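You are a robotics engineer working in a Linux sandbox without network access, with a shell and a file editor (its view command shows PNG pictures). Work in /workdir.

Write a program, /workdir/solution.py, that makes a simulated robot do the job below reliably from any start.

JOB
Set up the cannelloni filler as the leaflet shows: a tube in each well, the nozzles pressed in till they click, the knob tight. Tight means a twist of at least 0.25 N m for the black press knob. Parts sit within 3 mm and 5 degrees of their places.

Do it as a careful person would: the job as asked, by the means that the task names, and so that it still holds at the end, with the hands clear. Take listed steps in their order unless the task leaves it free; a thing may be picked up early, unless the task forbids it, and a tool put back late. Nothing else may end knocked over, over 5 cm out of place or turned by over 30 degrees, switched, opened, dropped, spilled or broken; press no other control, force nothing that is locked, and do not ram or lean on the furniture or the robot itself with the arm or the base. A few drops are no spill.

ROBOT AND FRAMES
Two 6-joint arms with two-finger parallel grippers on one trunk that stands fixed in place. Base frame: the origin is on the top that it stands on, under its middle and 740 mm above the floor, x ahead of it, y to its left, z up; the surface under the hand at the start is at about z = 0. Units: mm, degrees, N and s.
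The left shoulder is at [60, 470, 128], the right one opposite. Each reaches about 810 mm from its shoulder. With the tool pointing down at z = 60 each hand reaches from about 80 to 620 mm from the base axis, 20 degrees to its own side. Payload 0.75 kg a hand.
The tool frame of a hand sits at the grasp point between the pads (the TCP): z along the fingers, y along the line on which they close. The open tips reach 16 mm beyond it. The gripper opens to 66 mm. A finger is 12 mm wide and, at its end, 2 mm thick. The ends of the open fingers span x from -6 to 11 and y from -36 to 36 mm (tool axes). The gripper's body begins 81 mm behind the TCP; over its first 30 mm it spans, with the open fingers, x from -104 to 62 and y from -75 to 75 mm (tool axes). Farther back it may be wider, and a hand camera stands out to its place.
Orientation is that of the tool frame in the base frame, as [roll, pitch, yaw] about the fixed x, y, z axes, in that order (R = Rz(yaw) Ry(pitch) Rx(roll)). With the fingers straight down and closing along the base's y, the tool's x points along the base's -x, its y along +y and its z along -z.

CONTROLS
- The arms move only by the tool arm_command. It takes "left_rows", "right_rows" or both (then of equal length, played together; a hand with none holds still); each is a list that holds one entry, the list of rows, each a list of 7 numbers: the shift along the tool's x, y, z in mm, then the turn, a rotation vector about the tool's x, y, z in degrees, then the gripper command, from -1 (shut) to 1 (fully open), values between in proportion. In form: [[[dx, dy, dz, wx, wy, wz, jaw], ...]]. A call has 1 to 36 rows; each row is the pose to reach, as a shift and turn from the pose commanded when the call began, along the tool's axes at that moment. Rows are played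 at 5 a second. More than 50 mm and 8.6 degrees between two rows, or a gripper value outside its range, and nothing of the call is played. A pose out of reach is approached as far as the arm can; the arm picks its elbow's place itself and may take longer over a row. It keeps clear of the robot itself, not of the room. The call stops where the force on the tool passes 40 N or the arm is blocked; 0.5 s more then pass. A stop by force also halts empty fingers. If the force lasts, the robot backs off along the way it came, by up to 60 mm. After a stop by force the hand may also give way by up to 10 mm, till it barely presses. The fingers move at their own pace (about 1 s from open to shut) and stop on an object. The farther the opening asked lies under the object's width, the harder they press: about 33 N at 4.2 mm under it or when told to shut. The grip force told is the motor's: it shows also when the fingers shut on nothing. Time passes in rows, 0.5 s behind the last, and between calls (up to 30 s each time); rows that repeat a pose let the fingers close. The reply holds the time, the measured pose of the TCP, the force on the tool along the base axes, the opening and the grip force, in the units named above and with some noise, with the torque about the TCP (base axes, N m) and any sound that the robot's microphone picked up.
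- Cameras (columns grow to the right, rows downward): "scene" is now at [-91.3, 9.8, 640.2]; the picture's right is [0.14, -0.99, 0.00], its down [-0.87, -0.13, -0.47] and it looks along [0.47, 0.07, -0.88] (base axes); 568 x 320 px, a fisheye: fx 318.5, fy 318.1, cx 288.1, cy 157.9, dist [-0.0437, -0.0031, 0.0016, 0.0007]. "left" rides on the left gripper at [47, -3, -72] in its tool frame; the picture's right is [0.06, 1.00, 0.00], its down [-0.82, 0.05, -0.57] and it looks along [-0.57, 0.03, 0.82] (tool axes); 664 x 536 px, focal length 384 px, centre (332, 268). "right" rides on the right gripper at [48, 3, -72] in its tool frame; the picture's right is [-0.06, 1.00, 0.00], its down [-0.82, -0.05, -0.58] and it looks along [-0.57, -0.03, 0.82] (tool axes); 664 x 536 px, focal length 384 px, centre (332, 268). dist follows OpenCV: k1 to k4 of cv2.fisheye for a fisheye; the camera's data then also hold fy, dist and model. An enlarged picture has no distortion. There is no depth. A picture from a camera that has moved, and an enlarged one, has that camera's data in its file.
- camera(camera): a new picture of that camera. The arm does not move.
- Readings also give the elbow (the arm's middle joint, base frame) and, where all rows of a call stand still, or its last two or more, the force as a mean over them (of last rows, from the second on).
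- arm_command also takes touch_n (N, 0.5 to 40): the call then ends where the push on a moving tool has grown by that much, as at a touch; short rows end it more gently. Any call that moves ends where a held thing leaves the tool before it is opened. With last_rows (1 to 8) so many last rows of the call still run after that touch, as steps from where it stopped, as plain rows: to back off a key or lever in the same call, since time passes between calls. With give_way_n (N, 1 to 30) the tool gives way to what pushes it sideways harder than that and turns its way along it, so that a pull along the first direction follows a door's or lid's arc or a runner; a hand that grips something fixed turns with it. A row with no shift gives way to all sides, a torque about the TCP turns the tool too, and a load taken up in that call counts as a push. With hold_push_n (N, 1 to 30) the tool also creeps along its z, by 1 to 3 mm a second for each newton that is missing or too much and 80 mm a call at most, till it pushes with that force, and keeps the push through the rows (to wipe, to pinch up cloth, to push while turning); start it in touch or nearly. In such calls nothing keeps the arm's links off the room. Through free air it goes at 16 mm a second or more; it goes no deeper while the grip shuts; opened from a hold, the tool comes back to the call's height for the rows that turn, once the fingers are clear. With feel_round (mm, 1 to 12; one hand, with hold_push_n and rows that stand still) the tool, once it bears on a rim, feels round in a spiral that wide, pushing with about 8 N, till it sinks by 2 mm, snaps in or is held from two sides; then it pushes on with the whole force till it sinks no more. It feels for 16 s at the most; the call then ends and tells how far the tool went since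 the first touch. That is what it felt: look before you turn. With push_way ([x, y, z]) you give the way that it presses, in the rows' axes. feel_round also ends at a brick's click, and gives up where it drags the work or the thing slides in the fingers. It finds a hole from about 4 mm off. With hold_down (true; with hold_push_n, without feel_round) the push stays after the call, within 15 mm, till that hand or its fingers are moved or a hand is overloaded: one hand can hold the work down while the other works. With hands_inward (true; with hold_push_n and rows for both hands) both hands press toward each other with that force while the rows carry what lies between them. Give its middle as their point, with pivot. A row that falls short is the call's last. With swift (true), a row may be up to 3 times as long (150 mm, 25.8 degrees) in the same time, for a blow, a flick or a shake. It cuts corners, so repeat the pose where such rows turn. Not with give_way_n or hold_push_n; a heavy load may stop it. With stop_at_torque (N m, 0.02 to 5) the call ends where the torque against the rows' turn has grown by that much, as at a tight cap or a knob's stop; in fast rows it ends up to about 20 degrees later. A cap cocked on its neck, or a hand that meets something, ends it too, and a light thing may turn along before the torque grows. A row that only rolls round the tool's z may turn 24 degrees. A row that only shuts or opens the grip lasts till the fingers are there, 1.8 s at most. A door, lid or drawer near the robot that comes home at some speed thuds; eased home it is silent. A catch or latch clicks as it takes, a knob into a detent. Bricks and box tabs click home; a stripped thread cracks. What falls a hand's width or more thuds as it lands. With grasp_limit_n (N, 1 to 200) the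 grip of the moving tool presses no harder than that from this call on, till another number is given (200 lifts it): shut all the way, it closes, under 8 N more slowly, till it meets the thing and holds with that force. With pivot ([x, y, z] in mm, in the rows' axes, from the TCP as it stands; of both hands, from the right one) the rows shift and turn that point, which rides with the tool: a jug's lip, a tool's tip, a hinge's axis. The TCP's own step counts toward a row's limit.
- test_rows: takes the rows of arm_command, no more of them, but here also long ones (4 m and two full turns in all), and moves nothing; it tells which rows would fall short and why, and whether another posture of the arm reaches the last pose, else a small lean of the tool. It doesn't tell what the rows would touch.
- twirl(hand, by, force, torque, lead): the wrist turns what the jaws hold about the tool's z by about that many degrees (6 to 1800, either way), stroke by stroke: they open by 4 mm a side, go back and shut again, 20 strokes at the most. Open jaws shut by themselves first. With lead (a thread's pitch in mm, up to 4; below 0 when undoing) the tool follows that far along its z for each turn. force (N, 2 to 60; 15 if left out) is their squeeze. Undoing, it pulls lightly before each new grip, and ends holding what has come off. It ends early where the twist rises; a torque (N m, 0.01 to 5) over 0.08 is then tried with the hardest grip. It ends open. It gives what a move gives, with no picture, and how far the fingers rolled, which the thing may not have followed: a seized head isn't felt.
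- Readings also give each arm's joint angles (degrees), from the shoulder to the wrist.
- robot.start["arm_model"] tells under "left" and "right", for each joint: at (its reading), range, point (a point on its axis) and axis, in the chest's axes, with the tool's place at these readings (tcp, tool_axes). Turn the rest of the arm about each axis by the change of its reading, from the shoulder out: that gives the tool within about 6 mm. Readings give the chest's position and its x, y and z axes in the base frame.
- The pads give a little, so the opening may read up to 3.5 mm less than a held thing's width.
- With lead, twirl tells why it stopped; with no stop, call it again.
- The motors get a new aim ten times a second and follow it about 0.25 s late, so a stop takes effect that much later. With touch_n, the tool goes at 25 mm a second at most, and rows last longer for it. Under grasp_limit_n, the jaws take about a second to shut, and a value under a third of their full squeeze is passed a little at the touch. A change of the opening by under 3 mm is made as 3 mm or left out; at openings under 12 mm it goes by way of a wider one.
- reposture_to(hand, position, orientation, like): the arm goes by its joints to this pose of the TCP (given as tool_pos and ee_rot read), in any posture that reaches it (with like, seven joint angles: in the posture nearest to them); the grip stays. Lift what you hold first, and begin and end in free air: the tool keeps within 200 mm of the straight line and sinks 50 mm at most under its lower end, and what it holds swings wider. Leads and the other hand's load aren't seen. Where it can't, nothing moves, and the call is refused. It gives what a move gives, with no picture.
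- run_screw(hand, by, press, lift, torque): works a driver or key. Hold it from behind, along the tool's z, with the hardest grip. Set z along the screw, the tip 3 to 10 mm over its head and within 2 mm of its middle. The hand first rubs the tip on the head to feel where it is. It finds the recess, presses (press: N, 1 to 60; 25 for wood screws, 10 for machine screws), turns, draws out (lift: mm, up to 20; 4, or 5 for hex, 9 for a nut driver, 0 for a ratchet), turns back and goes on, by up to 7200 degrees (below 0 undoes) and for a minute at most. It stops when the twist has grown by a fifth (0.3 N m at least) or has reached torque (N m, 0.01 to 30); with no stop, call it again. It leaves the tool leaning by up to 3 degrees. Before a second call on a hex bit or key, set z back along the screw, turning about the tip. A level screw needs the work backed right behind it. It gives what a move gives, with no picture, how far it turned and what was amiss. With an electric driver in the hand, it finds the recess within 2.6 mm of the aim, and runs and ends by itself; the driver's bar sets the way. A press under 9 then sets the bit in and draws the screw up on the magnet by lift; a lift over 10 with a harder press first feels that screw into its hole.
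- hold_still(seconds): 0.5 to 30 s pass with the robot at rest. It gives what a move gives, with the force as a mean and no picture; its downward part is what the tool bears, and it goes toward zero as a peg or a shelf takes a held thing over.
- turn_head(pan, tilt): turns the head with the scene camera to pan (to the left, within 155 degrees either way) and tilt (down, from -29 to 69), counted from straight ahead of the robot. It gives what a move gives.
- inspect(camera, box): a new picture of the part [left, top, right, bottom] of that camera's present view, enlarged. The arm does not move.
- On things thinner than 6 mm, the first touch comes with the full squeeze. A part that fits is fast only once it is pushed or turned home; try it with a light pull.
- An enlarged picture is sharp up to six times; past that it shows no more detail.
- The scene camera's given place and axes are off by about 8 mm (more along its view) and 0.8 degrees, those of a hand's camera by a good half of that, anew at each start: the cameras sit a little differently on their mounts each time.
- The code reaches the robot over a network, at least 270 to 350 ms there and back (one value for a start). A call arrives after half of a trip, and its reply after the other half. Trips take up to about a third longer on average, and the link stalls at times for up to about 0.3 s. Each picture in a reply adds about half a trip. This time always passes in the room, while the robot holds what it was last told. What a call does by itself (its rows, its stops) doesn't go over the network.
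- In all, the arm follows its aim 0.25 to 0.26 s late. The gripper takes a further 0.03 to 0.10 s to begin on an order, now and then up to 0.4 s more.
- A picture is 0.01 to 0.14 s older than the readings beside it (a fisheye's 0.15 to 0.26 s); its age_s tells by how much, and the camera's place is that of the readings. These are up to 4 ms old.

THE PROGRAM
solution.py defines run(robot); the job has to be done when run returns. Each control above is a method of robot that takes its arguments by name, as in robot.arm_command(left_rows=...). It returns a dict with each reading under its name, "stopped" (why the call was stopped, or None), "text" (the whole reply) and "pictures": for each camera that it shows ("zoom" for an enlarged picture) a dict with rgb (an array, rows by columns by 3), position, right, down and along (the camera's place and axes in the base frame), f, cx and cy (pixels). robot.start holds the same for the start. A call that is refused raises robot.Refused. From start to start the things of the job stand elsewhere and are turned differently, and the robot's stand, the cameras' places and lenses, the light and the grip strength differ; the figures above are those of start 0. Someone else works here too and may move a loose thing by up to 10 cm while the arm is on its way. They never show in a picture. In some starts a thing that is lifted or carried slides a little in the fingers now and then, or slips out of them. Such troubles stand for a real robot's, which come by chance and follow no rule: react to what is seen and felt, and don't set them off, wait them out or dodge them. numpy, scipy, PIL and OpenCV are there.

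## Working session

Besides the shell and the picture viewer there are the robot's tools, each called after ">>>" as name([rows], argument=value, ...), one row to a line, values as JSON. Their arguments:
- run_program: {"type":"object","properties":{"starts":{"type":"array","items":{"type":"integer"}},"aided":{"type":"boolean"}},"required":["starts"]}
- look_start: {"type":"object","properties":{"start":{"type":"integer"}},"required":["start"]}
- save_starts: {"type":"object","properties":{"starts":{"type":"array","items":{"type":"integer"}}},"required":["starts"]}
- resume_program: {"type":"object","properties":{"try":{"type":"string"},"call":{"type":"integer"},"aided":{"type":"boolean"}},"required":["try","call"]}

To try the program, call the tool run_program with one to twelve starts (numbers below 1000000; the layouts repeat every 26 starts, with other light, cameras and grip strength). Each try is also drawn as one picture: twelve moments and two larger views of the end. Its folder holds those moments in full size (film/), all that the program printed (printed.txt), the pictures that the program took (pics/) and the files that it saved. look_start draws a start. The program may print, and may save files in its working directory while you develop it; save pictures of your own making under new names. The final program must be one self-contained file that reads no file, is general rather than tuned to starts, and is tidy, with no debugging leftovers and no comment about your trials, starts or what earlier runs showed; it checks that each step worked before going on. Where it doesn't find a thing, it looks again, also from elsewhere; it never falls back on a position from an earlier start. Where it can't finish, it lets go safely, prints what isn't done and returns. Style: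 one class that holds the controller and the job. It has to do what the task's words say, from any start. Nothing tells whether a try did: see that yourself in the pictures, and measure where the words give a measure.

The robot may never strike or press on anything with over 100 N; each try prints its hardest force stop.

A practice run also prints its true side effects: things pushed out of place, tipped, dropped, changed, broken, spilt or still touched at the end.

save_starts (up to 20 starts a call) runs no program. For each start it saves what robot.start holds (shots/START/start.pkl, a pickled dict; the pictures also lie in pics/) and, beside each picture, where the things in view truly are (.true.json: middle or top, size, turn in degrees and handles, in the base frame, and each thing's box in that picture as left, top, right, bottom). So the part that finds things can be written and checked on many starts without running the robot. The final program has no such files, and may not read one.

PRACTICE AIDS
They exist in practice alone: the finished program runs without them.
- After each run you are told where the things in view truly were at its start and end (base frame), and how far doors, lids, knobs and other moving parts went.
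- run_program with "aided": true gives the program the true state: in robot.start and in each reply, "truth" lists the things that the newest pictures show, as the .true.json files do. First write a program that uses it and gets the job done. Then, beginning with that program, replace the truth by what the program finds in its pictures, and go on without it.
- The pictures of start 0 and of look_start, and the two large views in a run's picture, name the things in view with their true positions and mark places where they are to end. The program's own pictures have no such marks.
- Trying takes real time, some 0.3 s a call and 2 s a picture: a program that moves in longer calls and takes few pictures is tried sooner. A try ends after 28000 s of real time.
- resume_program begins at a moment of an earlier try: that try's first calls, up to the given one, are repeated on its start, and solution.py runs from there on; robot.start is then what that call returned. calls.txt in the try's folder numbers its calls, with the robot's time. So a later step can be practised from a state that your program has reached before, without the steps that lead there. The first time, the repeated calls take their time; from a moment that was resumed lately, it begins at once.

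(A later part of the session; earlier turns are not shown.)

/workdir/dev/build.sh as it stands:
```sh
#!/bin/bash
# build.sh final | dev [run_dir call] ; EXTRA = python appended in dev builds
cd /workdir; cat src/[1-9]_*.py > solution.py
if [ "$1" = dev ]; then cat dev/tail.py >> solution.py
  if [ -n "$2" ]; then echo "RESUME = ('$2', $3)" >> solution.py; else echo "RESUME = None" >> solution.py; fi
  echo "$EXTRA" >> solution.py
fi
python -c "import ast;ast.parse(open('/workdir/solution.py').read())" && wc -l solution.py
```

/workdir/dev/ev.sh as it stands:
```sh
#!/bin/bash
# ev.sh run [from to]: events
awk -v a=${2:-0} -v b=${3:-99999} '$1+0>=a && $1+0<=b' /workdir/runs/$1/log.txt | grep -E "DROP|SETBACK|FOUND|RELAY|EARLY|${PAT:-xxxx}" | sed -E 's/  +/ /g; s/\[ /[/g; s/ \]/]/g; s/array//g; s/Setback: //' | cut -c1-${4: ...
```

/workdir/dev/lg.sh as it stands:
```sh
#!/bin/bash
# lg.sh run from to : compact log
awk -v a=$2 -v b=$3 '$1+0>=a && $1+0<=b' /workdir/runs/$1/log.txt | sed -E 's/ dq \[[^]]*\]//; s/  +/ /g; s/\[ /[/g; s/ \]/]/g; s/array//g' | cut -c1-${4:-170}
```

>>> resume_program(try="040_start131", call=427, aided=true)

```text
start 131: the program ran to its end; ended at 1251 s after 127 calls; force stops 0; side effects: none; picture: runs/042_start131/film.png
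truly, at the start (base frame, mm): cannelloni tube middle [79.0, -54.0, 45.0], turned 173.0 degrees; cannelloni tube middle [312.0, 338.0, 45.0], turned -42.0 degrees; cannelloni tube middle [156.0, 302.0, 45.0], turned -57.0 degrees; cannelloni tube middle [461.0, 287.0, 45.0], turned -176.0 degrees; cannelloni tube middle [255.0, 75.0, 45.0], turned -121.0 degrees; cannelloni tube middle [282.0, 155.0, 45.0], turned -162.0 degrees; black spacer sleeve middle [468.0, -10.0, 48.0], turned 44.0 degrees; white nozzle disc middle [418.0, 157.0, 15.0], turned -90.0 degrees; clear barrel middle [304.0, -600.0, 28.0], turned 115.0 degrees; blue piston middle [413.0, -285.0, 20.0], turned -157.0 degrees; red nozzle middle [164.0, 10.0, 10.0], turned 86.0 degrees; red nozzle middle [162.0, -381.0, 10.0], turned 85.0 degrees; red nozzle middle [80.0, -199.0, 10.0], turned -80.0 degrees; red nozzle middle [356.0, -412.0, 10.0], turned 116.0 degrees; red nozzle middle [131.0, -136.0, 10.0], turned 156.0 degrees; red nozzle middle [136.0, -203.0, 10.0], turned -64.0 degrees
truly, at the end (base frame, mm): cannelloni tube middle [282.0, -65.0, 59.0], turned -23.0 degrees; cannelloni tube middle [326.0, -40.0, 59.0], turned 39.0 degrees; cannelloni tube middle [281.0, -115.0, 59.0], turned 97.0 degrees; cannelloni tube middle [367.0, -66.0, 59.0], turned -122.0 degrees; black spacer sleeve middle [326.0, -90.0, 62.0], turned 73.0 degrees; white nozzle disc middle [325.0, -90.0, 125.0], turned 149.0 degrees; clear barrel middle [326.0, -90.0, 145.0], turned -6.0 degrees; blue piston middle [325.0, -90.0, 160.0], turned -173.0 degrees; black press knob middle [325.0, -90.0, 189.0], turned -117.0 degrees; nozzle block middle [265.0, -290.0, 17.0], turned -90.0 degrees; filler foot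 middle [325.0, -90.0, 99.0], turned -90.0 degrees
[554] The filler is set up.
[554] placed 17 cpu 9 wall 564
```

```bash
cd /workdir && bash dev/lg.sh 042_start131 432 448 180; bash dev/build.sh dev 040_start130 443
```

```text
432 settle/nudge r 3 pad [111.3 -120.1 9.1] err [-0.3 0.2 -0.3] F [2.2 6.4 -2.3] w 56.0 0.1
433 pick/set_jaws r 3 pad [111.8 -120.6 9.1] err [0.6 -0.5 0.] F [2.8 5.8 -0.1] w 37.6 30.3
434 lift/glide r 6 pad [110.9 -122.2 33.2] err [-0.3 -2.1 -0.8] F [-0.9 1.2 -4.3] w 37.6 31.2
435 fit measure_grip knob share 0.27 n 27 [-0.9 0.1 2.5 0.1 0.1 0.]
435 fit measure_grip knob share 0.88 n 84 [-4.3 0.1 10.7 -0.7 1.8 0.2]
436 pick/glide r 5 pad [111.9 -120.8 22.] err [1. -0.9 1.4] F [0.6 -0.5 8.] w 37.6 31.2
437 let_go/set_jaws r 3 pad [111.1 -121.8 20.3] err [0.2 -1.8 -0.3] F [-0.5 -0.3 1.2] w 48.4 0.0
438 let_go/glide r 7 pad [120.9 -128.9 62.6] err [-1.2 -2.6 -1.2] F [0.1 0. -4.8] w 48.4 0.0
438 ADVANCE knob cpu 3 wall 21
438 PLAN knob 0.1s ('right', ([111.5, -120.1, -2.6]), 'tilt 10', 'cost 7.4', 'slot', ([0., 0., 47.]))
439 travel/cross r 10 pad [113.2 -126.1 54.9] err [-1.1 1.8 1.3] F [-0.5 1.2 3.2] w 55.6 0.1
440 fit refit knob share 0.85 n 100 [1. -1.7 0.9 0.2 -0.3 -0.3]
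440 fit refit knob share 0.70 n 98 [0.9 -1.8 5.8 -0.4 -0.3 -0.3]
441 pick/glide r 4 pad [112.9 -127.2 35.2] err [-1. -0.8 -0.6] F [-1.1 0.6 3.2] w 55.6 0.0
442 pick/glide r 6 pad [114.6 -121.1 10.] err [2.1 0.8 -0.3] F [0.4 0.3 2.3] w 55.6 0.1
443 settle/nudge r 3 pad [112.4 -122. 9.9] err [-0.1 -0. -0.] F [1.5 6.2 -2.4] w 55.6 0.0
444 pick/set_jaws r 3 pad [112.2 -122.3 10.] err [-0.2 -0.3 0.1] F [2.7 5.7 0.6] w 37.6 31.1
445 lift/glide r 6 pad [111.3 -124.4 33.5] err [-1.1 -2.4 -1.5] F [-0.4 0.2 -5.7] w 37.6 31.1
446 fit measure_grip knob share 0.75 n 78 [-0.2 0.1 -0.3 0.7 0.5 -2.7]
448 travel/cross r 47 pad [323.4 -89.9 225.5] err [1.1 0.6 0.9] F [5.1 8.9 2.5] w 37.6 31.1
2006 solution.py
```

>>> resume_program(try="040_start130", call=443, aided=true)

```text
start 130: the program ran to its end; ended at 1446 s after 164 calls; force stops 0; side effects: none; picture: runs/043_start130/film.png
truly, at the start (base frame, mm): cannelloni tube middle [188.0, 134.0, 45.0], turned 156.0 degrees; cannelloni tube middle [390.0, 163.0, 45.0], turned -98.0 degrees; cannelloni tube middle [125.0, 296.0, 45.0], turned -52.0 degrees; cannelloni tube middle [295.0, 418.0, 45.0], turned -144.0 degrees; cannelloni tube middle [296.0, 527.0, 45.0], turned 85.0 degrees; cannelloni tube middle [188.0, 242.0, 45.0], turned 108.0 degrees; black spacer sleeve middle [163.0, -34.0, 48.0], turned 61.0 degrees; white nozzle disc middle [412.0, 295.0, 15.0], turned -95.0 degrees; clear barrel middle [286.0, -401.0, 28.0], turned 29.0 degrees; blue piston middle [435.0, -215.0, 20.0], turned -89.0 degrees; red nozzle middle [108.0, -78.0, 10.0], turned 87.0 degrees; red nozzle middle [486.0, -81.0, 10.0], turned -120.0 degrees; red nozzle middle [483.0, -431.0, 10.0], turned 107.0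 degrees; red nozzle middle [554.0, -361.0, 10.0], turned -42.0 degrees; red nozzle middle [303.0, -271.0, 10.0], turned -156.0 degrees; red nozzle middle [181.0, -185.0, 10.0], turned -56.0 degrees
truly, at the end (base frame, mm): cannelloni tube middle [281.0, -16.0, 59.0], turned -132.0 degrees; cannelloni tube middle [282.0, 36.0, 59.0], turned 80.0 degrees; cannelloni tube middle [325.0, -41.0, 59.0], turned -24.0 degrees; white nozzle disc middle [325.0, 10.0, 125.0], turned -90.0 degrees; clear barrel middle [325.0, 11.0, 145.0], turned -80.0 degrees; blue piston middle [325.0, 10.0, 160.0], turned -19.0 degrees; red nozzle middle [281.0, -15.0, 111.0], turned -148.0 degrees; black press knob middle [325.0, 10.0, 189.0], turned -73.0 degrees; nozzle block middle [265.0, -190.0, 17.0], turned -90.0 degrees
[445] Setback: the knob is not where it was.
[607] The filler is set up.
[607] placed 17 cpu 51 wall 701
```

```bash
cd /workdir && bash dev/build.sh dev
```

```text
2006 solution.py
```

>>> run_program(starts=[132,142,144,146,148,149,151,153,154,155,157,159], aided=true)

```text
start 132: the program ran to its end; ended at 1184 s after 511 calls; force stops 0; side effects: none; picture: runs/044_start132/film.png
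truly, at the start (base frame, mm): cannelloni tube middle [421.0, 455.0, 45.0], turned -173.0 degrees; cannelloni tube middle [187.0, 211.0, 45.0], turned -168.0 degrees; cannelloni tube middle [360.0, 436.0, 45.0], turned 127.0 degrees; cannelloni tube middle [268.0, 380.0, 45.0], turned 0.0 degrees; cannelloni tube middle [278.0, 536.0, 45.0], turned -109.0 degrees; cannelloni tube middle [280.0, 180.0, 45.0], turned 109.0 degrees; black spacer sleeve middle [486.0, 53.0, 48.0], turned 136.0 degrees; white nozzle disc middle [470.0, 255.0, 15.0], turned -82.0 degrees; clear barrel middle [446.0, -449.0, 28.0], turned -125.0 degrees; blue piston middle [441.0, -235.0, 20.0], turned -85.0 degrees; red nozzle middle [107.0, 11.0, 10.0], turned 170.0 degrees; red nozzle middle [194.0, -41.0, 10.0], turned -30.0 degrees; red nozzle middle [156.0, 65.0, 10.0], turned -66.0 degrees; red nozzle middle [150.0, -113.0, 10.0], turned -2.0 degrees; red nozzle middle [463.0, -113.0, 10.0], turned 68.0 degrees; red nozzle middle [97.0, -192.0, 10.0], turned 11.0 degrees
truly, at the end (base frame, mm): cannelloni tube middle [324.0, -41.0, 59.0], turned -128.0 degrees; cannelloni tube middle [281.0, 36.0, 59.0], turned 95.0 degrees; cannelloni tube middle [281.0, -14.0, 59.0], turned 92.0 degrees; white nozzle disc middle [325.0, 11.0, 125.0], turned -90.0 degrees; clear barrel middle [325.0, 10.0, 145.0], turned 13.0 degrees; blue piston middle [324.0, 10.0, 160.0], turned -160.0 degrees; red nozzle middle [368.0, 36.0, 111.0], turned 36.0 degrees; red nozzle middle [325.0, -39.0, 111.0], turned -66.0 degrees; red nozzle middle [282.0, -14.0, 111.0], turned -154.0 degrees; red nozzle middle [368.0, -14.0, 111.0], turned -42.0 degrees; red nozzle middle [282.0, 36.0, 111.0], turned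 148.0 degrees; black press knob middle [325.0, 11.0, 189.0], turned 161.0 degrees; nozzle block middle [265.0, -190.0, 17.0], turned -90.0 degrees
[363] Setback: the piston is not where it was.
[511] The filler is set up.
[511] placed 17 cpu 86 wall 1631

start 142: the program ran to its end; ended at 1341 s after 581 calls; force stops 0; side effects: none; picture: runs/044_start142/film.png
truly, at the start (base frame, mm): cannelloni tube middle [175.0, 151.0, 45.0], turned 114.0 degrees; cannelloni tube middle [269.0, 71.0, 45.0], turned -174.0 degrees; cannelloni tube middle [244.0, 225.0, 45.0], turned -79.0 degrees; cannelloni tube middle [118.0, 355.0, 45.0], turned 170.0 degrees; cannelloni tube middle [104.0, 39.0, 45.0], turned -144.0 degrees; cannelloni tube middle [328.0, 135.0, 45.0], turned -163.0 degrees; black spacer sleeve middle [312.0, 241.0, 48.0], turned -135.0 degrees; white nozzle disc middle [482.0, 259.0, 15.0], turned 9.0 degrees; clear barrel middle [250.0, -526.0, 28.0], turned -63.0 degrees; blue piston middle [405.0, -292.0, 20.0], turned -90.0 degrees; red nozzle middle [102.0, -166.0, 10.0], turned -60.0 degrees; red nozzle middle [204.0, 35.0, 10.0], turned 111.0 degrees; red nozzle middle [57.0, -333.0, 10.0], turned -168.0 degrees; red nozzle middle [189.0, -326.0, 10.0], turned 96.0 degrees; red nozzle middle [114.0, -280.0, 10.0], turned -168.0 degrees; red nozzle middle [84.0, -107.0, 10.0], turned 7.0 degrees
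truly, at the end (base frame, mm): cannelloni tube middle [231.0, -114.0, 59.0], turned -137.0 degrees; cannelloni tube middle [233.0, -65.0, 59.0], turned 3.0 degrees; white nozzle disc middle [275.0, -91.0, 125.0], turned -90.0 degrees; clear barrel middle [274.0, -89.0, 145.0], turned -154.0 degrees; blue piston middle [274.0, -90.0, 160.0], turned -92.0 degrees; red nozzle middle [318.0, -65.0, 111.0], turned 48.0 degrees; red nozzle middle [318.0, -115.0, 111.0], turned -51.0 degrees; red nozzle middle [232.0, -116.0, 111.0], turned -121.0 degrees; red nozzle middle [275.0, -41.0, 111.0], turned 105.0 degrees; red nozzle middle [275.0, -141.0, 111.0], turned -81.0 degrees; red nozzle middle [231.0, -66.0, 111.0], turned 167.0 degrees; black press knob middle [275.0, -90.0, 189.0], turned 89.0 degrees; nozzle block middle [261.0, -290.0, 17.0], turned -94.0 degrees; leaflet middle [584.0, -91.0, 133.0], turned -90.0 degrees; filler foot middle [275.0, -90.0, 99.0], turned -90.0 degrees
[581] The filler is set up.
[581] placed 17 cpu 97 wall 1830

start 144: the program ran to its end; ended at 1257 s after 537 calls; force stops 0; side effects: none; picture: runs/044_start144/film.png
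truly, at the start (base frame, mm): cannelloni tube middle [268.0, 307.0, 45.0], turned 111.0 degrees; cannelloni tube middle [470.0, 155.0, 45.0], turned 54.0 degrees; cannelloni tube middle [121.0, 323.0, 45.0], turned -128.0 degrees; cannelloni tube middle [266.0, 366.0, 45.0], turned 97.0 degrees; cannelloni tube middle [141.0, 117.0, 45.0], turned -23.0 degrees; cannelloni tube middle [329.0, 337.0, 45.0], turned 103.0 degrees; black spacer sleeve middle [352.0, 405.0, 48.0], turned -169.0 degrees; white nozzle disc middle [481.0, 328.0, 15.0], turned 83.0 degrees; clear barrel middle [305.0, -439.0, 28.0], turned -88.0 degrees; blue piston middle [435.0, -170.0, 20.0], turned -88.0 degrees; red nozzle middle [87.0, -228.0, 10.0], turned -115.0 degrees; red nozzle middle [154.0, -128.0, 10.0], turned 33.0 degrees; red nozzle middle [339.0, -282.0, 10.0], turned -1.0 degrees; red nozzle middle [161.0, 1.0, 10.0], turned 103.0 degrees; red nozzle middle [223.0, -294.0, 10.0], turned -165.0 degrees; red nozzle middle [438.0, -453.0, 10.0], turned 174.0 degrees
truly, at the end (base frame, mm): cannelloni tube middle [282.0, 37.0, 59.0], turned 64.0 degrees; cannelloni tube middle [280.0, -15.0, 59.0], turned -23.0 degrees; white nozzle disc middle [325.0, 10.0, 125.0], turned -90.0 degrees; clear barrel middle [325.0, 10.0, 145.0], turned 161.0 degrees; blue piston middle [325.0, 10.0, 160.0], turned 27.0 degrees; red nozzle middle [325.0, 60.0, 111.0], turned 85.0 degrees; red nozzle middle [282.0, -15.0, 111.0], turned -143.0 degrees; red nozzle middle [368.0, 35.0, 111.0], turned 33.0 degrees; red nozzle middle [325.0, -40.0, 111.0], turned -58.0 degrees; red nozzle middle [282.0, 35.0, 111.0], turned 136.0 degrees; red nozzle middle [368.0, -15.0, 111.0], turned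 -46.0 degrees; black press knob middle [325.0, 10.0, 189.0], turned 2.0 degrees; nozzle block middle [265.0, -190.0, 17.0], turned -90.0 degrees
[537] The filler is set up.
[537] placed 17 cpu 91 wall 1830

start 146: the program ran to its end; ended at 1283 s after 524 calls; force stops 0; side effects: none; picture: runs/044_start146/film.png
truly, at the start (base frame, mm): cannelloni tube middle [147.0, 336.0, 45.0], turned -78.0 degrees; cannelloni tube middle [240.0, 145.0, 45.0], turned -54.0 degrees; cannelloni tube middle [488.0, -24.0, 45.0], turned 40.0 degrees; cannelloni tube middle [301.0, 154.0, 45.0], turned -20.0 degrees; cannelloni tube middle [290.0, 215.0, 45.0], turned 176.0 degrees; cannelloni tube middle [338.0, 460.0, 45.0], turned 174.0 degrees; black spacer sleeve middle [369.0, 161.0, 48.0], turned 125.0 degrees; white nozzle disc middle [524.0, 386.0, 15.0], turned 72.0 degrees; clear barrel middle [246.0, -434.0, 28.0], turned 84.0 degrees; blue piston middle [480.0, -375.0, 20.0], turned -177.0 degrees; red nozzle middle [345.0, -191.0, 10.0], turned 174.0 degrees; red nozzle middle [340.0, -123.0, 10.0], turned 57.0 degrees; red nozzle middle [357.0, -313.0, 10.0], turned 4.0 degrees; red nozzle middle [279.0, -300.0, 10.0], turned 11.0 degrees; red nozzle middle [226.0, -287.0, 10.0], turned 108.0 degrees; red nozzle middle [447.0, -197.0, 10.0], turned 178.0 degrees
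truly, at the end (base frame, mm): cannelloni tube middle [282.0, 36.0, 59.0], turned 90.0 degrees; cannelloni tube middle [369.0, -14.0, 59.0], turned 124.0 degrees; cannelloni tube middle [281.0, -15.0, 59.0], turned -108.0 degrees; white nozzle disc middle [325.0, 10.0, 125.0], turned -90.0 degrees; clear barrel middle [325.0, 10.0, 145.0], turned -9.0 degrees; blue piston middle [325.0, 11.0, 160.0], turned -82.0 degrees; red nozzle middle [325.0, -40.0, 111.0], turned -74.0 degrees; red nozzle middle [368.0, 35.0, 111.0], turned 80.0 degrees; red nozzle middle [368.0, -15.0, 111.0], turned -34.0 degrees; red nozzle middle [324.0, 60.0, 111.0], turned 114.0 degrees; red nozzle middle [281.0, 35.0, 111.0], turned -87.0 degrees; red nozzle middle [281.0, -15.0, 111.0], turned -158.0 degrees; black press knob middle [325.0, 10.0, 189.0], turned -92.0 degrees; nozzle block middle [265.0, -190.0, 17.0], turned -90.0 degrees
[524] The filler is set up.
[524] placed 17 cpu 93 wall 1825

start 148: the program ran to its end; ended at 1175 s after 503 calls; force stops 0; side effects: none; picture: runs/044_start148/film.png
truly, at the start (base frame, mm): cannelloni tube middle [144.0, 75.0, 45.0], turned 66.0 degrees; cannelloni tube middle [308.0, 171.0, 45.0], turned -110.0 degrees; cannelloni tube middle [204.0, 36.0, 45.0], turned 177.0 degrees; cannelloni tube middle [276.0, 342.0, 45.0], turned -132.0 degrees; cannelloni tube middle [194.0, 331.0, 45.0], turned 106.0 degrees; cannelloni tube middle [334.0, 417.0, 45.0], turned 19.0 degrees; black spacer sleeve middle [498.0, 54.0, 48.0], turned -23.0 degrees; white nozzle disc middle [439.0, 255.0, 15.0], turned -90.0 degrees; clear barrel middle [250.0, -479.0, 28.0], turned 35.0 degrees; blue piston middle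 [418.0, -220.0, 20.0], turned 180.0 degrees; red nozzle middle [490.0, -108.0, 10.0], turned 27.0 degrees; red nozzle middle [185.0, 173.0, 10.0], turned 135.0 degrees; red nozzle middle [590.0, -331.0, 10.0], turned -48.0 degrees; red nozzle middle [444.0, 126.0, 10.0], turned 88.0 degrees; red nozzle middle [155.0, -229.0, 10.0], turned -92.0 degrees; red nozzle middle [414.0, -365.0, 10.0], turned 13.0 degrees
truly, at the end (base frame, mm): cannelloni tube middle [368.0, 35.0, 59.0], turned 169.0 degrees; cannelloni tube middle [281.0, 36.0, 59.0], turned 118.0 degrees; cannelloni tube middle [281.0, -15.0, 59.0], turned -34.0 degrees; white nozzle disc middle [325.0, 10.0, 125.0], turned -90.0 degrees; clear barrel middle [326.0, 11.0, 145.0], turned -87.0 degrees; blue piston middle [325.0, 11.0, 160.0], turned -45.0 degrees; red nozzle middle [368.0, -15.0, 111.0], turned -42.0 degrees; red nozzle middle [281.0, -15.0, 111.0], turned -140.0 degrees; red nozzle middle [325.0, 60.0, 111.0], turned 60.0 degrees; red nozzle middle [325.0, -40.0, 111.0], turned -81.0 degrees; black press knob middle [325.0, 10.0, 189.0], turned -150.0 degrees; nozzle block middle [265.0, -190.0, 17.0], turned -90.0 degrees
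[503] The filler is set up.
[503] placed 17 cpu 88 wall 1760

start 149: the program ran to its end; ended at 1355 s after 575 calls; force stops 0; side effects: none; picture: runs/044_start149/film.png
truly, at the start (base frame, mm): cannelloni tube middle [188.0, 163.0, 45.0], turned -85.0 degrees; cannelloni tube middle [244.0, 428.0, 45.0], turned -85.0 degrees; cannelloni tube middle [181.0, -71.0, 45.0], turned -119.0 degrees; cannelloni tube middle [108.0, 290.0, 45.0], turned 138.0 degrees; cannelloni tube middle [359.0, 157.0, 45.0], turned 179.0 degrees; cannelloni tube middle [313.0, 264.0, 45.0], turned -137.0 degrees; black spacer sleeve middle [263.0, 169.0, 48.0], turned -138.0 degrees; white nozzle disc middle [435.0, 401.0, 15.0], turned -20.0 degrees; clear barrel middle [327.0, -449.0, 28.0], turned 178.0 degrees; blue piston middle [427.0, -223.0, 20.0], turned 168.0 degrees; red nozzle middle [98.0, -285.0, 10.0], turned -168.0 degrees; red nozzle middle [81.0, -118.0, 10.0], turned 10.0 degrees; red nozzle middle [528.0, -370.0, 10.0], turned -25.0 degrees; red nozzle middle [475.0, -35.0, 10.0], turned 154.0 degrees; red nozzle middle [160.0, -206.0, 10.0], turned 117.0 degrees; red nozzle middle [447.0, -373.0, 10.0], turned 162.0 degrees
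truly, at the end (base frame, mm): cannelloni tube middle [324.0, -39.0, 59.0], turned -155.0 degrees; cannelloni tube middle [280.0, 36.0, 59.0], turned 26.0 degrees; cannelloni tube middle [281.0, -14.0, 59.0], turned 15.0 degrees; white nozzle disc middle [325.0, 10.0, 125.0], turned 149.0 degrees; clear barrel middle [325.0, 12.0, 145.0], turned 59.0 degrees; blue piston middle [325.0, 11.0, 160.0], turned -63.0 degrees; red nozzle middle [369.0, 34.0, 111.0], turned 72.0 degrees; red nozzle middle [324.0, -40.0, 111.0], turned -66.0 degrees; red nozzle middle [282.0, 36.0, 111.0], turned 138.0 degrees; red nozzle middle [281.0, -14.0, 111.0], turned -141.0 degrees; red nozzle middle [368.0, -16.0, 111.0], turned -49.0 degrees; black press knob middle [325.0, 10.0, 189.0], turned -112.0 degrees; nozzle block middle [265.0, -190.0, 17.0], turned -90.0 degrees
[391] Setback: the barrel is not where it was.
[575] The filler is set up.
[575] placed 17 cpu 99 wall 1871

start 151: the program ran to its end; ended at 1238 s after 552 calls; force stops 0; side effects: none; picture: runs/044_start151/film.png
truly, at the start (base frame, mm): cannelloni tube middle [330.0, 293.0, 45.0], turned 50.0 degrees; cannelloni tube middle [177.0, 40.0, 45.0], turned 125.0 degrees; cannelloni tube middle [108.0, 74.0, 45.0], turned 131.0 degrees; cannelloni tube middle [208.0, 263.0, 45.0], turned 74.0 degrees; cannelloni tube middle [483.0, 246.0, 45.0], turned -43.0 degrees; cannelloni tube middle [98.0, -87.0, 45.0], turned 107.0 degrees; black spacer sleeve middle [277.0, 81.0, 48.0], turned 17.0 degrees; white nozzle disc middle [433.0, 117.0, 15.0], turned -91.0 degrees; clear barrel middle [254.0, -532.0, 28.0], turned -175.0 degrees; blue piston middle [445.0, -305.0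, 20.0], turned -90.0 degrees; red nozzle middle [179.0, -37.0, 10.0], turned -63.0 degrees; red nozzle middle [600.0, -519.0, 10.0], turned 42.0 degrees; red nozzle middle [129.0, -173.0, 10.0], turned 141.0 degrees; red nozzle middle [347.0, -319.0, 10.0], turned 33.0 degrees; red nozzle middle [233.0, -420.0, 10.0], turned -1.0 degrees; red nozzle middle [453.0, -150.0, 10.0], turned 159.0 degrees
truly, at the end (base frame, mm): cannelloni tube middle [282.0, -115.0, 59.0], turned -40.0 degrees; cannelloni tube middle [326.0, -140.0, 59.0], turned 103.0 degrees; cannelloni tube middle [325.0, -40.0, 59.0], turned -167.0 degrees; cannelloni tube middle [281.0, -64.0, 59.0], turned 134.0 degrees; cannelloni tube middle [369.0, -114.0, 59.0], turned 91.0 degrees; white nozzle disc middle [325.0, -90.0, 125.0], turned -31.0 degrees; clear barrel middle [325.0, -91.0, 145.0], turned 88.0 degrees; blue piston middle [324.0, -90.0, 160.0], turned -103.0 degrees; red nozzle middle [281.0, -114.0, 111.0], turned -141.0 degrees; red nozzle middle [368.0, -116.0, 111.0], turned -65.0 degrees; red nozzle middle [324.0, -140.0, 111.0], turned -81.0 degrees; red nozzle middle [326.0, -40.0, 111.0], turned 74.0 degrees; red nozzle middle [368.0, -66.0, 111.0], turned 54.0 degrees; red nozzle middle [282.0, -64.0, 111.0], turned 141.0 degrees; black press knob middle [325.0, -90.0, 189.0], turned 99.0 degrees; nozzle block middle [265.0, -290.0, 17.0], turned -90.0 degrees
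[552] The filler is set up.
[552] placed 17 cpu 91 wall 1701

start 153: the program ran to its end; ended at 1211 s after 509 calls; force stops 0; side effects: none; picture: runs/044_start153/film.png
truly, at the start (base frame, mm): cannelloni tube middle [406.0, 356.0, 45.0], turned -18.0 degrees; cannelloni tube middle [296.0, 405.0, 45.0], turned 123.0 degrees; cannelloni tube middle [155.0, 282.0, 45.0], turned 115.0 degrees; cannelloni tube middle [321.0, 323.0, 45.0], turned 109.0 degrees; cannelloni tube middle [221.0, 355.0, 45.0], turned -58.0 degrees; cannelloni tube middle [76.0, 239.0, 45.0], turned -152.0 degrees; black spacer sleeve middle [236.0, 262.0, 48.0], turned -87.0 degrees; white nozzle disc middle [445.0, 245.0, 15.0], turned -90.0 degrees; clear barrel middle [283.0, -459.0, 28.0], turned 165.0 degrees; blue piston middle [401.0, -187.0, 20.0], turned -83.0 degrees; red nozzle middle [199.0, 151.0, 10.0], turned 177.0 degrees; red nozzle middle [508.0, -357.0, 10.0], turned 84.0 degrees; red nozzle middle [316.0, -314.0, 10.0], turned -124.0 degrees; red nozzle middle [184.0, 1.0, 10.0], turned -37.0 degrees; red nozzle middle [453.0, -12.0, 10.0], turned -151.0 degrees; red nozzle middle [213.0, -310.0, 10.0], turned 12.0 degrees
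truly, at the end (base frame, mm): cannelloni tube middle [282.0, 37.0, 59.0], turned -85.0 degrees; cannelloni tube middle [282.0, -14.0, 59.0], turned 71.0 degrees; white nozzle disc middle [325.0, 11.0, 125.0], turned -91.0 degrees; clear barrel middle [324.0, 9.0, 145.0], turned 35.0 degrees; blue piston middle [325.0, 10.0, 160.0], turned -102.0 degrees; red nozzle middle [325.0, -39.0, 111.0], turned -63.0 degrees; red nozzle middle [368.0, -15.0, 111.0], turned -56.0 degrees; red nozzle middle [369.0, 35.0, 111.0], turned 37.0 degrees; red nozzle middle [326.0, 61.0, 111.0], turned 66.0 degrees; red nozzle middle [282.0, -14.0, 111.0], turned -140.0 degrees; black press knob middle [325.0, 10.0, 189.0], turned -160.0 degrees; nozzle block middle [265.0, -190.0, 17.0], turned -90.0 degrees
[509] The filler is set up.
[509] placed 17 cpu 101 wall 1789

start 154: the program ran to its end; ended at 1210 s after 530 calls; force stops 0; side effects: none; picture: runs/044_start154/film.png
truly, at the start (base frame, mm): cannelloni tube middle [143.0, 198.0, 45.0], turned -72.0 degrees; cannelloni tube middle [247.0, 330.0, 45.0], turned -15.0 degrees; cannelloni tube middle [248.0, 226.0, 45.0], turned -95.0 degrees; cannelloni tube middle [418.0, 179.0, 45.0], turned -152.0 degrees; cannelloni tube middle [267.0, 498.0, 45.0], turned 42.0 degrees; cannelloni tube middle [92.0, 119.0, 45.0], turned 74.0 degrees; black spacer sleeve middle [408.0, 41.0, 48.0], turned -62.0 degrees; white nozzle disc middle [368.0, 305.0, 15.0], turned -84.0 degrees; clear barrel middle [255.0, -325.0, 28.0], turned -90.0 degrees; blue piston middle [374.0, -162.0, 20.0], turned -94.0 degrees; red nozzle middle [100.0, -150.0, 10.0], turned -117.0 degrees; red nozzle middle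 [13.0, -267.0, 10.0], turned 78.0 degrees; red nozzle middle [28.0, -156.0, 10.0], turned 40.0 degrees; red nozzle middle [65.0, -247.0, 10.0], turned -156.0 degrees; red nozzle middle [369.0, -349.0, 10.0], turned -86.0 degrees; red nozzle middle [120.0, -60.0, 10.0], turned -53.0 degrees
truly, at the end (base frame, mm): cannelloni tube middle [230.0, 35.0, 59.0], turned 64.0 degrees; cannelloni tube middle [232.0, 85.0, 59.0], turned -110.0 degrees; black spacer sleeve middle [275.0, 61.0, 62.0], turned -84.0 degrees; white nozzle disc middle [275.0, 61.0, 125.0], turned 90.0 degrees; clear barrel middle [276.0, 62.0, 145.0], turned 121.0 degrees; blue piston middle [275.0, 60.0, 160.0], turned 179.0 degrees; red nozzle middle [318.0, 86.0, 111.0], turned 21.0 degrees; red nozzle middle [232.0, 36.0, 111.0], turned -133.0 degrees; red nozzle middle [232.0, 86.0, 111.0], turned 129.0 degrees; red nozzle middle [275.0, 111.0, 111.0], turned 49.0 degrees; red nozzle middle [275.0, 11.0, 111.0], turned -71.0 degrees; red nozzle middle [318.0, 36.0, 111.0], turned -45.0 degrees; black press knob middle [275.0, 60.0, 189.0], turned -83.0 degrees; nozzle block middle [215.0, -140.0, 17.0], turned -90.0 degrees
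[530] The filler is set up.
[530] placed 17 cpu 89 wall 1726

start 155: the program ran to its end; ended at 3801 s after 1241 calls; force stops 5, the hardest at 50 N; side effects: can tube2 broken; can tube3 broken; picture: runs/044_start155/film.png
truly, at the start (base frame, mm): cannelloni tube middle [504.0, 400.0, 45.0], turned -22.0 degrees; cannelloni tube middle [397.0, 445.0, 45.0], turned 10.0 degrees; cannelloni tube middle [417.0, 515.0, 45.0], turned -55.0 degrees; cannelloni tube middle [233.0, 287.0, 45.0], turned 29.0 degrees; cannelloni tube middle [156.0, 93.0, 45.0], turned -171.0 degrees; cannelloni tube middle [291.0, 267.0, 45.0], turned 36.0 degrees; black spacer sleeve middle [168.0, 340.0, 48.0], turned -96.0 degrees; white nozzle disc middle [439.0, 264.0, 15.0], turned -94.0 degrees; clear barrel middle [267.0, -461.0, 28.0], turned -75.0 degrees; blue piston middle [409.0, -251.0, 20.0], turned -82.0 degrees; red nozzle middle [172.0, -4.0, 10.0], turned -163.0 degrees; red nozzle middle [153.0, -65.0, 10.0], turned 154.0 degrees; red nozzle middle [445.0, -449.0, 10.0], turned 41.0 degrees; red nozzle middle [213.0, 208.0, 10.0], turned -94.0 degrees; red nozzle middle [455.0, -124.0, 10.0], turned 17.0 degrees; red nozzle middle [85.0, -299.0, 10.0], turned -50.0 degrees
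truly, at the end (base frame, mm): cannelloni tube middle [327.0, 59.0, 59.0], turned 163.0 degrees; cannelloni tube middle [281.0, 34.0, 56.0], turned -43.0 degrees; cannelloni tube middle [282.0, -16.0, 55.0], turned -153.0 degrees; cannelloni tube middle [325.0, -41.0, 59.0], turned -161.0 degrees; white nozzle disc middle [325.0, 11.0, 125.0], turned -90.0 degrees; clear barrel middle [267.0, -461.0, 28.0], turned -75.0 degrees; blue piston middle [409.0, -251.0, 20.0], turned -82.0 degrees; red nozzle middle [282.0, 36.0, 111.0], turned 83.0 degrees; red nozzle middle [368.0, -14.0, 111.0], turned -54.0 degrees; red nozzle middle [445.0, -449.0, 10.0], turned 41.0 degrees; red nozzle middle [325.0, 61.0, 111.0], turned 89.0 degrees; red nozzle middle [368.0, 36.0, 111.0], turned 37.0 degrees; red nozzle middle [325.0, -39.0, 111.0], turned 115.0 degrees; black press knob middle [595.0, -326.0, 10.0], turned -85.0 degrees; nozzle block middle [265.0, -190.0, 17.0], turned -90.0 degrees
[95] Setback: the left arm was stopped: stopped in row 6 (left hand): the held thing left the tool; the commanded pose is now the measured one.
[397] Setback: the right arm was stopped: stopped in row 23 (right hand): the force on the tool passed its limit at 50 N (the readings are from after the st
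[522] Setback: the nozzle does not go in.
[670] Setback: the nozzle does not go in.
[798] Setback: the left arm was stopped: stopped in row 4 (left hand): the force on the tool passed its limit at 40 N (the readings are from after the stop)
[882] Setback: the right arm was stopped: stopped in row 3 (right hand): the force on the tool passed its limit at 41 N (the readings are from after the sto
[936] Setback: the right arm was stopped: stopped in row 4 (right hand): the force on the tool passed its limit at 40 N (the readings are from after the sto
[992] Setback: the right arm was stopped: stopped in row 3 (right hand): the force on the tool passed its limit at 42 N (the readings are from after the sto
[1040] Setback: no way to take a nozzle.
[1166] Setback: no nozzle is to be found.
[1240] Setback: no nozzle is to be found.
[1241] Not done: 1 nozzle, 1 barrel, 1 piston, 1 knob, tightening.
[1241] placed 13 cpu 609 wall 3640

start 157: the program ran to its end; ended at 1083 s after 472 calls; force stops 0; side effects: none; picture: runs/044_start157/film.png
truly, at the start (base frame, mm): cannelloni tube middle [79.0, -54.0, 45.0], turned 173.0 degrees; cannelloni tube middle [312.0, 338.0, 45.0], turned -42.0 degrees; cannelloni tube middle [156.0, 302.0, 45.0], turned -57.0 degrees; cannelloni tube middle [461.0, 287.0, 45.0], turned -176.0 degrees; cannelloni tube middle [255.0, 75.0, 45.0], turned -121.0 degrees; cannelloni tube middle [282.0, 155.0, 45.0], turned -162.0 degrees; black spacer sleeve middle [468.0, -10.0, 48.0], turned 44.0 degrees; white nozzle disc middle [418.0, 157.0, 15.0], turned -90.0 degrees; clear barrel middle [304.0, -600.0, 28.0], turned 115.0 degrees; blue piston middle [413.0, -285.0, 20.0], turned -157.0 degrees; red nozzle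 middle [164.0, 10.0, 10.0], turned 86.0 degrees; red nozzle middle [162.0, -381.0, 10.0], turned 85.0 degrees; red nozzle middle [80.0, -199.0, 10.0], turned -80.0 degrees; red nozzle middle [356.0, -412.0, 10.0], turned 116.0 degrees; red nozzle middle [131.0, -136.0, 10.0], turned 156.0 degrees; red nozzle middle [136.0, -203.0, 10.0], turned -64.0 degrees
truly, at the end (base frame, mm): cannelloni tube middle [369.0, -115.0, 59.0], turned 147.0 degrees; cannelloni tube middle [282.0, -65.0, 59.0], turned -23.0 degrees; cannelloni tube middle [326.0, -40.0, 59.0], turned 28.0 degrees; cannelloni tube middle [281.0, -116.0, 59.0], turned -74.0 degrees; black spacer sleeve middle [325.0, -91.0, 62.0], turned 60.0 degrees; white nozzle disc middle [325.0, -90.0, 125.0], turned 151.0 degrees; clear barrel middle [325.0, -89.0, 145.0], turned -32.0 degrees; blue piston middle [324.0, -90.0, 160.0], turned -173.0 degrees; red nozzle middle [324.0, -40.0, 111.0], turned 109.0 degrees; red nozzle middle [282.0, -116.0, 111.0], turned 173.0 degrees; red nozzle middle [368.0, -65.0, 111.0], turned 70.0 degrees; red nozzle middle [326.0, -140.0, 111.0], turned -62.0 degrees; red nozzle middle [281.0, -66.0, 111.0], turned 140.0 degrees; red nozzle middle [369.0, -115.0, 111.0], turned -53.0 degrees; black press knob middle [325.0, -90.0, 189.0], turned -10.0 degrees; nozzle block middle [265.0, -290.0, 17.0], turned -90.0 degrees
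[472] The filler is set up.
[472] placed 17 cpu 85 wall 1464

start 159: the program ran to its end; ended at 1262 s after 558 calls; force stops 0; side effects: none; picture: runs/044_start159/film.png
truly, at the start (base frame, mm): cannelloni tube middle [297.0, 184.0, 45.0], turned -29.0 degrees; cannelloni tube middle [487.0, 285.0, 45.0], turned 92.0 degrees; cannelloni tube middle [153.0, 366.0, 45.0], turned -111.0 degrees; cannelloni tube middle [208.0, 269.0, 45.0], turned -135.0 degrees; cannelloni tube middle [375.0, 354.0, 45.0], turned 83.0 degrees; cannelloni tube middle [191.0, 49.0, 45.0], turned 81.0 degrees; black spacer sleeve middle [227.0, 189.0, 48.0], turned -63.0 degrees; white nozzle disc middle [425.0, 149.0, 15.0], turned -85.0 degrees; clear barrel middle [271.0, -490.0, 28.0], turned -70.0 degrees; blue piston middle [409.0, -282.0, 20.0], turned -89.0 degrees; red nozzle middle [142.0, -204.0, 10.0], turned 167.0 degrees; red nozzle middle [515.0, -459.0, 10.0], turned 50.0 degrees; red nozzle middle [162.0, -286.0, 10.0], turned 167.0 degrees; red nozzle middle [477.0, 12.0, 10.0], turned 43.0 degrees; red nozzle middle [295.0, 67.0, 10.0], turned 83.0 degrees; red nozzle middle [543.0, -342.0, 10.0], turned -85.0 degrees
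truly, at the end (base frame, mm): cannelloni tube middle [325.0, -40.0, 59.0], turned 63.0 degrees; cannelloni tube middle [281.0, -65.0, 59.0], turned -69.0 degrees; cannelloni tube middle [281.0, -116.0, 59.0], turned -12.0 degrees; white nozzle disc middle [325.0, -90.0, 125.0], turned -29.0 degrees; clear barrel middle [325.0, -90.0, 145.0], turned 175.0 degrees; blue piston middle [325.0, -90.0, 160.0], turned -102.0 degrees; red nozzle middle [325.0, -140.0, 111.0], turned -73.0 degrees; red nozzle middle [368.0, -115.0, 111.0], turned -31.0 degrees; red nozzle middle [282.0, -116.0, 111.0], turned -153.0 degrees; red nozzle middle [281.0, -66.0, 111.0], turned 64.0 degrees; red nozzle middle [368.0, -65.0, 111.0], turned 84.0 degrees; red nozzle middle [324.0, -40.0, 111.0], turned 71.0 degrees; black press knob middle [325.0, -90.0, 189.0], turned -77.0 degrees; nozzle block middle [265.0, -290.0, 17.0], turned -90.0 degrees; filler foot middle [325.0, -90.0, 99.0], turned -90.0 degrees
[295] Setback: the nozzle is not where it was.
[558] The filler is set up.
[558] placed 17 cpu 101 wall 1578
```

```bash
cd /workdir; bash dev/ev.sh 044_start155 90 530 190; grep -E "PLAN|snap" runs/044_start155/log.txt | awk '$1>190 && $1<460' | cut -c1-150; grep -n -i -E "crack|broke|crunch" runs/044_start155/log.txt | head
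```

```text
 95 SETBACK the left arm was stopped: stopped in row 6 (left hand): the held thing left the tool; the commanded pose is now the measured one.
104 FOUND tube [426.7 515.6 45.1] tilt 0 survey 26s
300 PLAN nozzle 0.9s ('right', ([475.7, -121.7, 5.4]), 'tilt 77', 'cost 10.1', 'RELAY', ([95.2, 75.2, 5.5]))
340 PLAN nozzle 0.7s ('left', ([133.9, -57.1, 5.5]), 'tilt 77', 'cost 10.8', 'RELAY', ([95.2, -104.8, 5.5]))
380 PLAN nozzle 0.4s ('left', ([152.2, -12.1, 6.3]), 'tilt 90', 'cost 13.1', 'RELAY', ([154.8, -14.8, 5.5]))
397 SETBACK the right arm was stopped: stopped in row 23 (right hand): the force on the tool passed its limit at 50 N (the readings are from after the stop); the commanded pose is now the me
522 SETBACK the nozzle does not go in.
198 PLAN tube 0.3s ('left', array([425.9, 510.8,   0. ]), 'tilt 30', 'cost 9.4', 'slot', array([-25. ,  43.3,  14. ]))
220 PLAN tube 0.1s ('left', array([238.5, 285.5,   0.3]), 'tilt 30', 'cost 9.5', 'slot', array([-50.,   0.,  14.]))
239 PLAN sleeve 0.1s ('left', array([173.1, 339.9,  -0.7]), 'tilt 45', 'cost 7.4', 'slot', array([ 0.,  0., 14.]))
261 PLAN disc 0.2s ('left', array([443.7, 260.1,  -0.4]), 'tilt 30', 'cost 9.8', 'slot', array([  0.,   0., 110.]))
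280 PLAN nozzle 0.3s ('left', array([229.2, 190.3,   5.7]), 'tilt 52', 'cost 9.3', 'slot', array([ 25. ,  43.3, -20. ]))
296   TEXT arm_command None heard: snap
300 PLAN nozzle 0.9s ('right', array([ 475.7, -121.7,    5.4]), 'tilt 77', 'cost 10.1', 'RELAY', array([95.2, 75.2,  5.5]))
316 PLAN nozzle 0.3s ('left', array([96.2, 75.7,  5.5]), 'tilt 33', 'cost 6.8', 'slot', array([ 50.,   0., -20.]))
336   TEXT arm_command None heard: snap
340 PLAN nozzle 0.7s ('left', array([133.9, -57.1,   5.5]), 'tilt 77', 'cost 10.8', 'RELAY', array([  95.2, -104.8,    5.5]))
355 PLAN nozzle 0.3s ('right', array([  96.2, -106.4,    5.5]), 'tilt 39', 'cost 7.5', 'slot', array([ 25. , -43.3, -20. ]))
376   TEXT arm_command None heard: snap
380 PLAN nozzle 0.4s ('left', array([152.2, -12.1,   6.3]), 'tilt 90', 'cost 13.1', 'RELAY', array([154.8, -14.8,   5.5]))
395 PLAN nozzle 0.2s ('right', array([154.7, -16.5,   5.5]), 'tilt 52', 'cost 10.1', 'slot', array([-25. , -43.3, -20. ]))
444 PLAN nozzle 0.2s ('left', array([154.7, -16.5,   5.5]), 'tilt 52', 'cost 11.1', 'slot', array([-50.,   0., -20.]))
```

View /workdir/runs/044_start155/film.png

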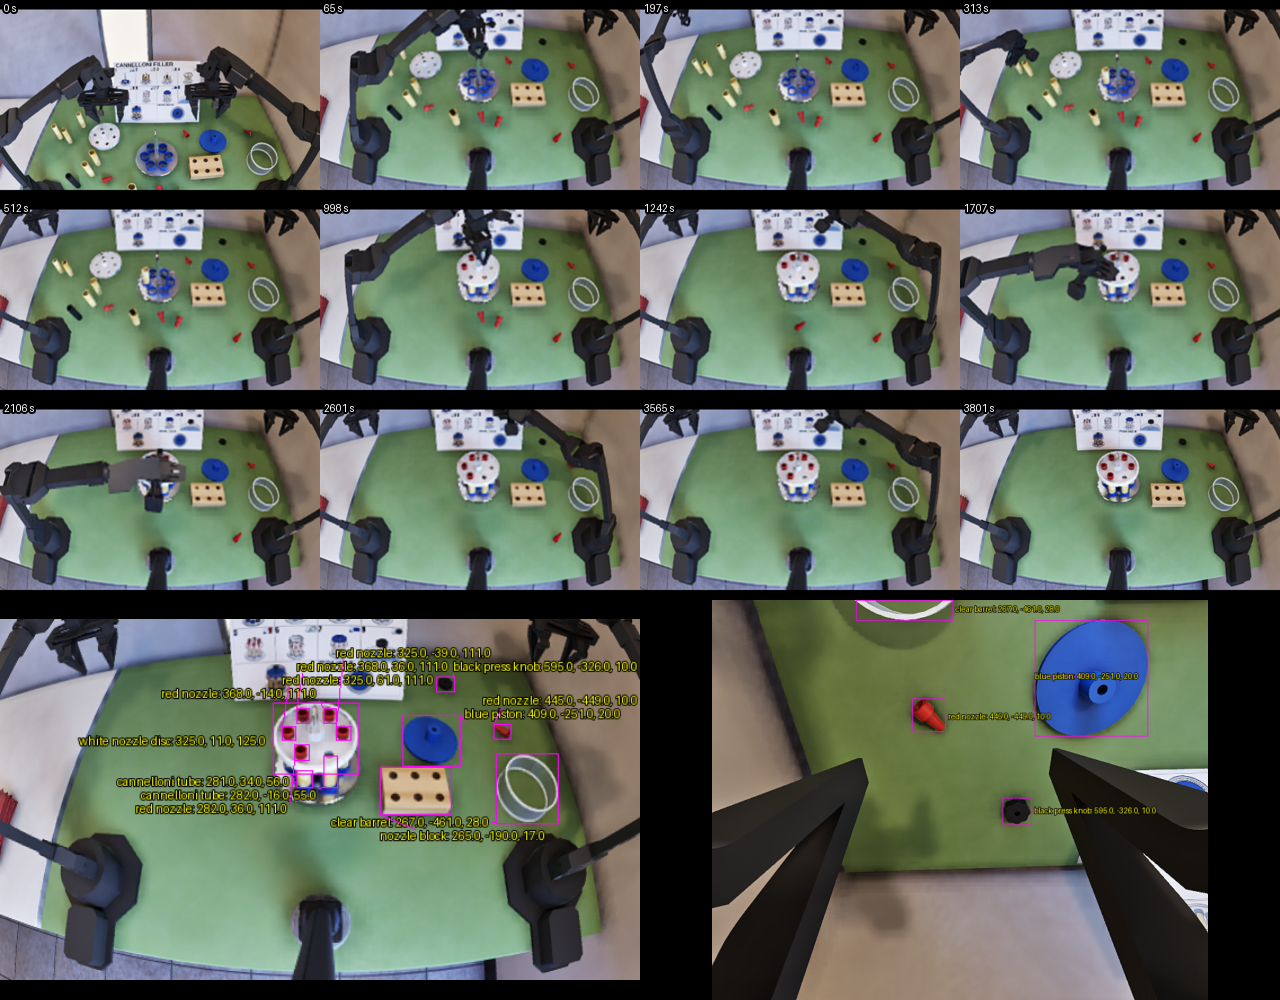

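```bash
cd /workdir && bash dev/lg.sh 044_start155 394 406 260; echo ...; bash dev/lg.sh 044_start155 452 468 170; grep -E "SURVEY|FOUND" runs/044_start155/log.txt | awk '$1>390' | cut -c1-160 | sed 's/bas.*blo[^]]*]//' | head -14
```

```text
394 let_go/set_jaws l 3 pad [127.5 11. 12.4] err [-0.2 -1.3 -0.6] F [-1.3 8. 1.] w 32.5 0.1
395 let_go/glide l 7 pad [134.2 6.1 54.5] err [-0.8 1. -2.3] F [0.6 -1.3 -4.1] w 32.5 0.1
395 ADVANCE nozzle cpu 156 wall 1149
395 PLAN nozzle 0.2s ('right', ([154.7, -16.5, 5.5]), 'tilt 52', 'cost 10.1', 'slot', ([-25. , -43.3, -20.]))
396 park/cross l 18 pad [385.9 418.3 289.4] err [-1. 0.5 0.9] F [5.1 -2.1 3.] w 32.5 0.1
397 TEXT arm_command stopped in row 23 (right hand): the force on the tool passed its limit at 50 N (the readings are from after the stop); the commanded pose is now the measured one stopped in row 23 (right hand): the force on the tool passed its limit at 50 
397 travel/cross r 23 pad [239.5 -12.3 121.3] err [0. 0. 0.] F [0.2 3.2 5.9] w 38.5 0.0
397 SETBACK Setback: the right arm was stopped: stopped in row 23 (right hand): the force on the tool passed its limit at 50 N (the readings are from after the stop); the commanded pose is now the measured one.
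397 RECOVER Setback: the right arm was stopped: stopped in row 23 (right hand): the force on the tool passed its limit at 50 N (the readings are from after the stop); the commanded pose is now the measured one.
398 back_off/set_jaws r 3 pad [238.1 -12.3 120.6] err [-1.4 0. -0.7] F [0.8 8.1 6.] w 46.9 0.1
399 back_off/glide r 14 pad [226.8 0.6 158.7] err [1.2 -0.9 -2.9] F [-1.7 -14.3 -4.2] w 47.2 0.1
400 park/cross l 3 pad [387.5 418. 287.2] err [0.6 0.2 -1.3] F [0.2 0.6 2.5] w 32.5 0.1
401 restate left [9.0, -4.9, 0.0, 82.2, 0.0, 102.8, 8.9]
402 park/cross r 19 pad [374.7 -419.8 282.9] err [1.4 1.1 -4.9] F [6.8 1.5 3.2] w 47.2 0.1
403 restate right [9.0, -4.8, 0.0, 82.4, 0.2, 102.7, 9.2]
406 SURVEY bas[326 8 20] lea[534 6 3] blo[264 -192 18] pis[407 -255 21] noz[82 -300 10] noz[140 -2 10] kno[593 -331 9]
...
452 fit measure_grip nozzle share 0.76 n 63 [-0.1 -0. 0.2 -0.1 -0.2 -0.1]
453 travel/cross l 26 pad [283. -16. 169.9] err [-0.1 0.2 0.2] F [-0.7 -1.7 1.8] w 22.4 27.3
454 fit measure_grip nozzle share 0.83 n 69 [-0.1 -0. 0.2 0.1 -0.2 0.1]
454 fit measure_disc disc share 0.97 n 289 [0. -0.4 0.1 -0.1 -0. -6.7]
455 put/glide l 7 pad [282.3 -12.4 161.7] err [1.6 -1.1 0.7] F [2.2 -12. -0.3] w 22.4 27.2
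456 settle/nudge l 3 pad [280.5 -12.5 161.1] err [-0.2 -1. -0.5] F [1. -9.7 -0.9] w 22.4 27.1
457 settle/nudge l 3 pad [279.9 -11.4 161.2] err [-0.5 0.2 0.1] F [1.9 -12.3 0.8] w 22.4 26.7
457 skew -7.0
458 lower/nudge l 6 pad [280.1 -12. 149.5] err [-0.5 0.5 1.6] F [-0.3 7.4 0.2] w 22.4 27.0
459 lower/glide l 6 pad [280.9 -10.6 134.9] err [0.2 0.7 8.4] F [-0.6 -9.2 4.2] w 22.4 26.8
460 press/push l 4 pad [281. -11.5 134.5] err [0.2 -0.2 8.] F [-1.2 -2.2 7.7] w 22.4 26.7
461 press/push l 4 pad [280. -11. 125.1] err [-0.7 0.3 -1.4] F [-0.3 1.6 6.] w 22.4 27.3
462 press/push l 4 pad [280. -11.1 124.9] err [-0.7 0.2 -1.6] F [0.3 -2.1 10.1] w 22.4 27.1
463 press/push l 4 pad [280. -11.2 124.7] err [-0.7 0.1 -1.8] F [-0.5 1.9 15.2] w 22.4 26.4
464 press/push l 4 pad [280. -11.2 124.6] err [-0.7 0.1 -1.9] F [-0.3 3.4 17.8] w 22.4 26.7
465 press/push l 4 pad [280.1 -11.3 124.6] err [-0.6 0. -1.9] F [0.3 -2.4 22.9] w 22.4 26.8
466 press/push l 4 pad [280.1 -11.3 124.6] err [-0.6 0. -1.9] F [0.3 -4.2 25.5] w 22.4 26.7
467 press/push l 4 pad [280.1 -11.3 124.5] err [-0.6 0. -2.] F [-0.3 -4.2 27.2] w 22.4 26.3
468 press/push l 4 pad [280.2 -11.3 124.4] err [-0.5 0. -2.1] F [0.2 -5.3 30.9] w 22.4 27.4
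406 SURVEY  pis[ 407 -255   21] noz[  82 -300   10] noz[140  -2  10] kno[ 593 -331    9]
536 SURVEY  pis[ 407 -255   21] noz[  82 -300   10] noz[353 180  10] kno[ 593 -331    9]
684 SURVEY  pis[ 407 -255   21] noz[  82 -300   10] noz[141  60  10] kno[ 593 -331    9]
815 SURVEY  pis[ 407 -255   21] noz[  82 -300   10] noz[231 149  10] kno[ 593 -331    9]
891 SURVEY  pis[ 407 -255   21] noz[  84 -299   10] kno[ 593 -331    9]
945 SURVEY  pis[ 407 -255   21] noz[  84 -300   10] kno[ 593 -331    9]
1001 SURVEY  pis[ 407 -255   21] noz[  84 -300   10] kno[ 593 -331    9]
1044 SURVEY  pis[ 407 -255   21] kno[ 593 -331    9]
1050 FOUND nozzle [  82.7 -298.2   10.1] tilt 77 search 1s
1131 SURVEY  pis[ 407 -255   21] kno[ 593 -331    9]
1170 SURVEY  pis[ 407 -255   21] kno[ 593 -331    9]
1205 SURVEY  pis[ 407 -255   21] kno[ 593 -331    9]
```

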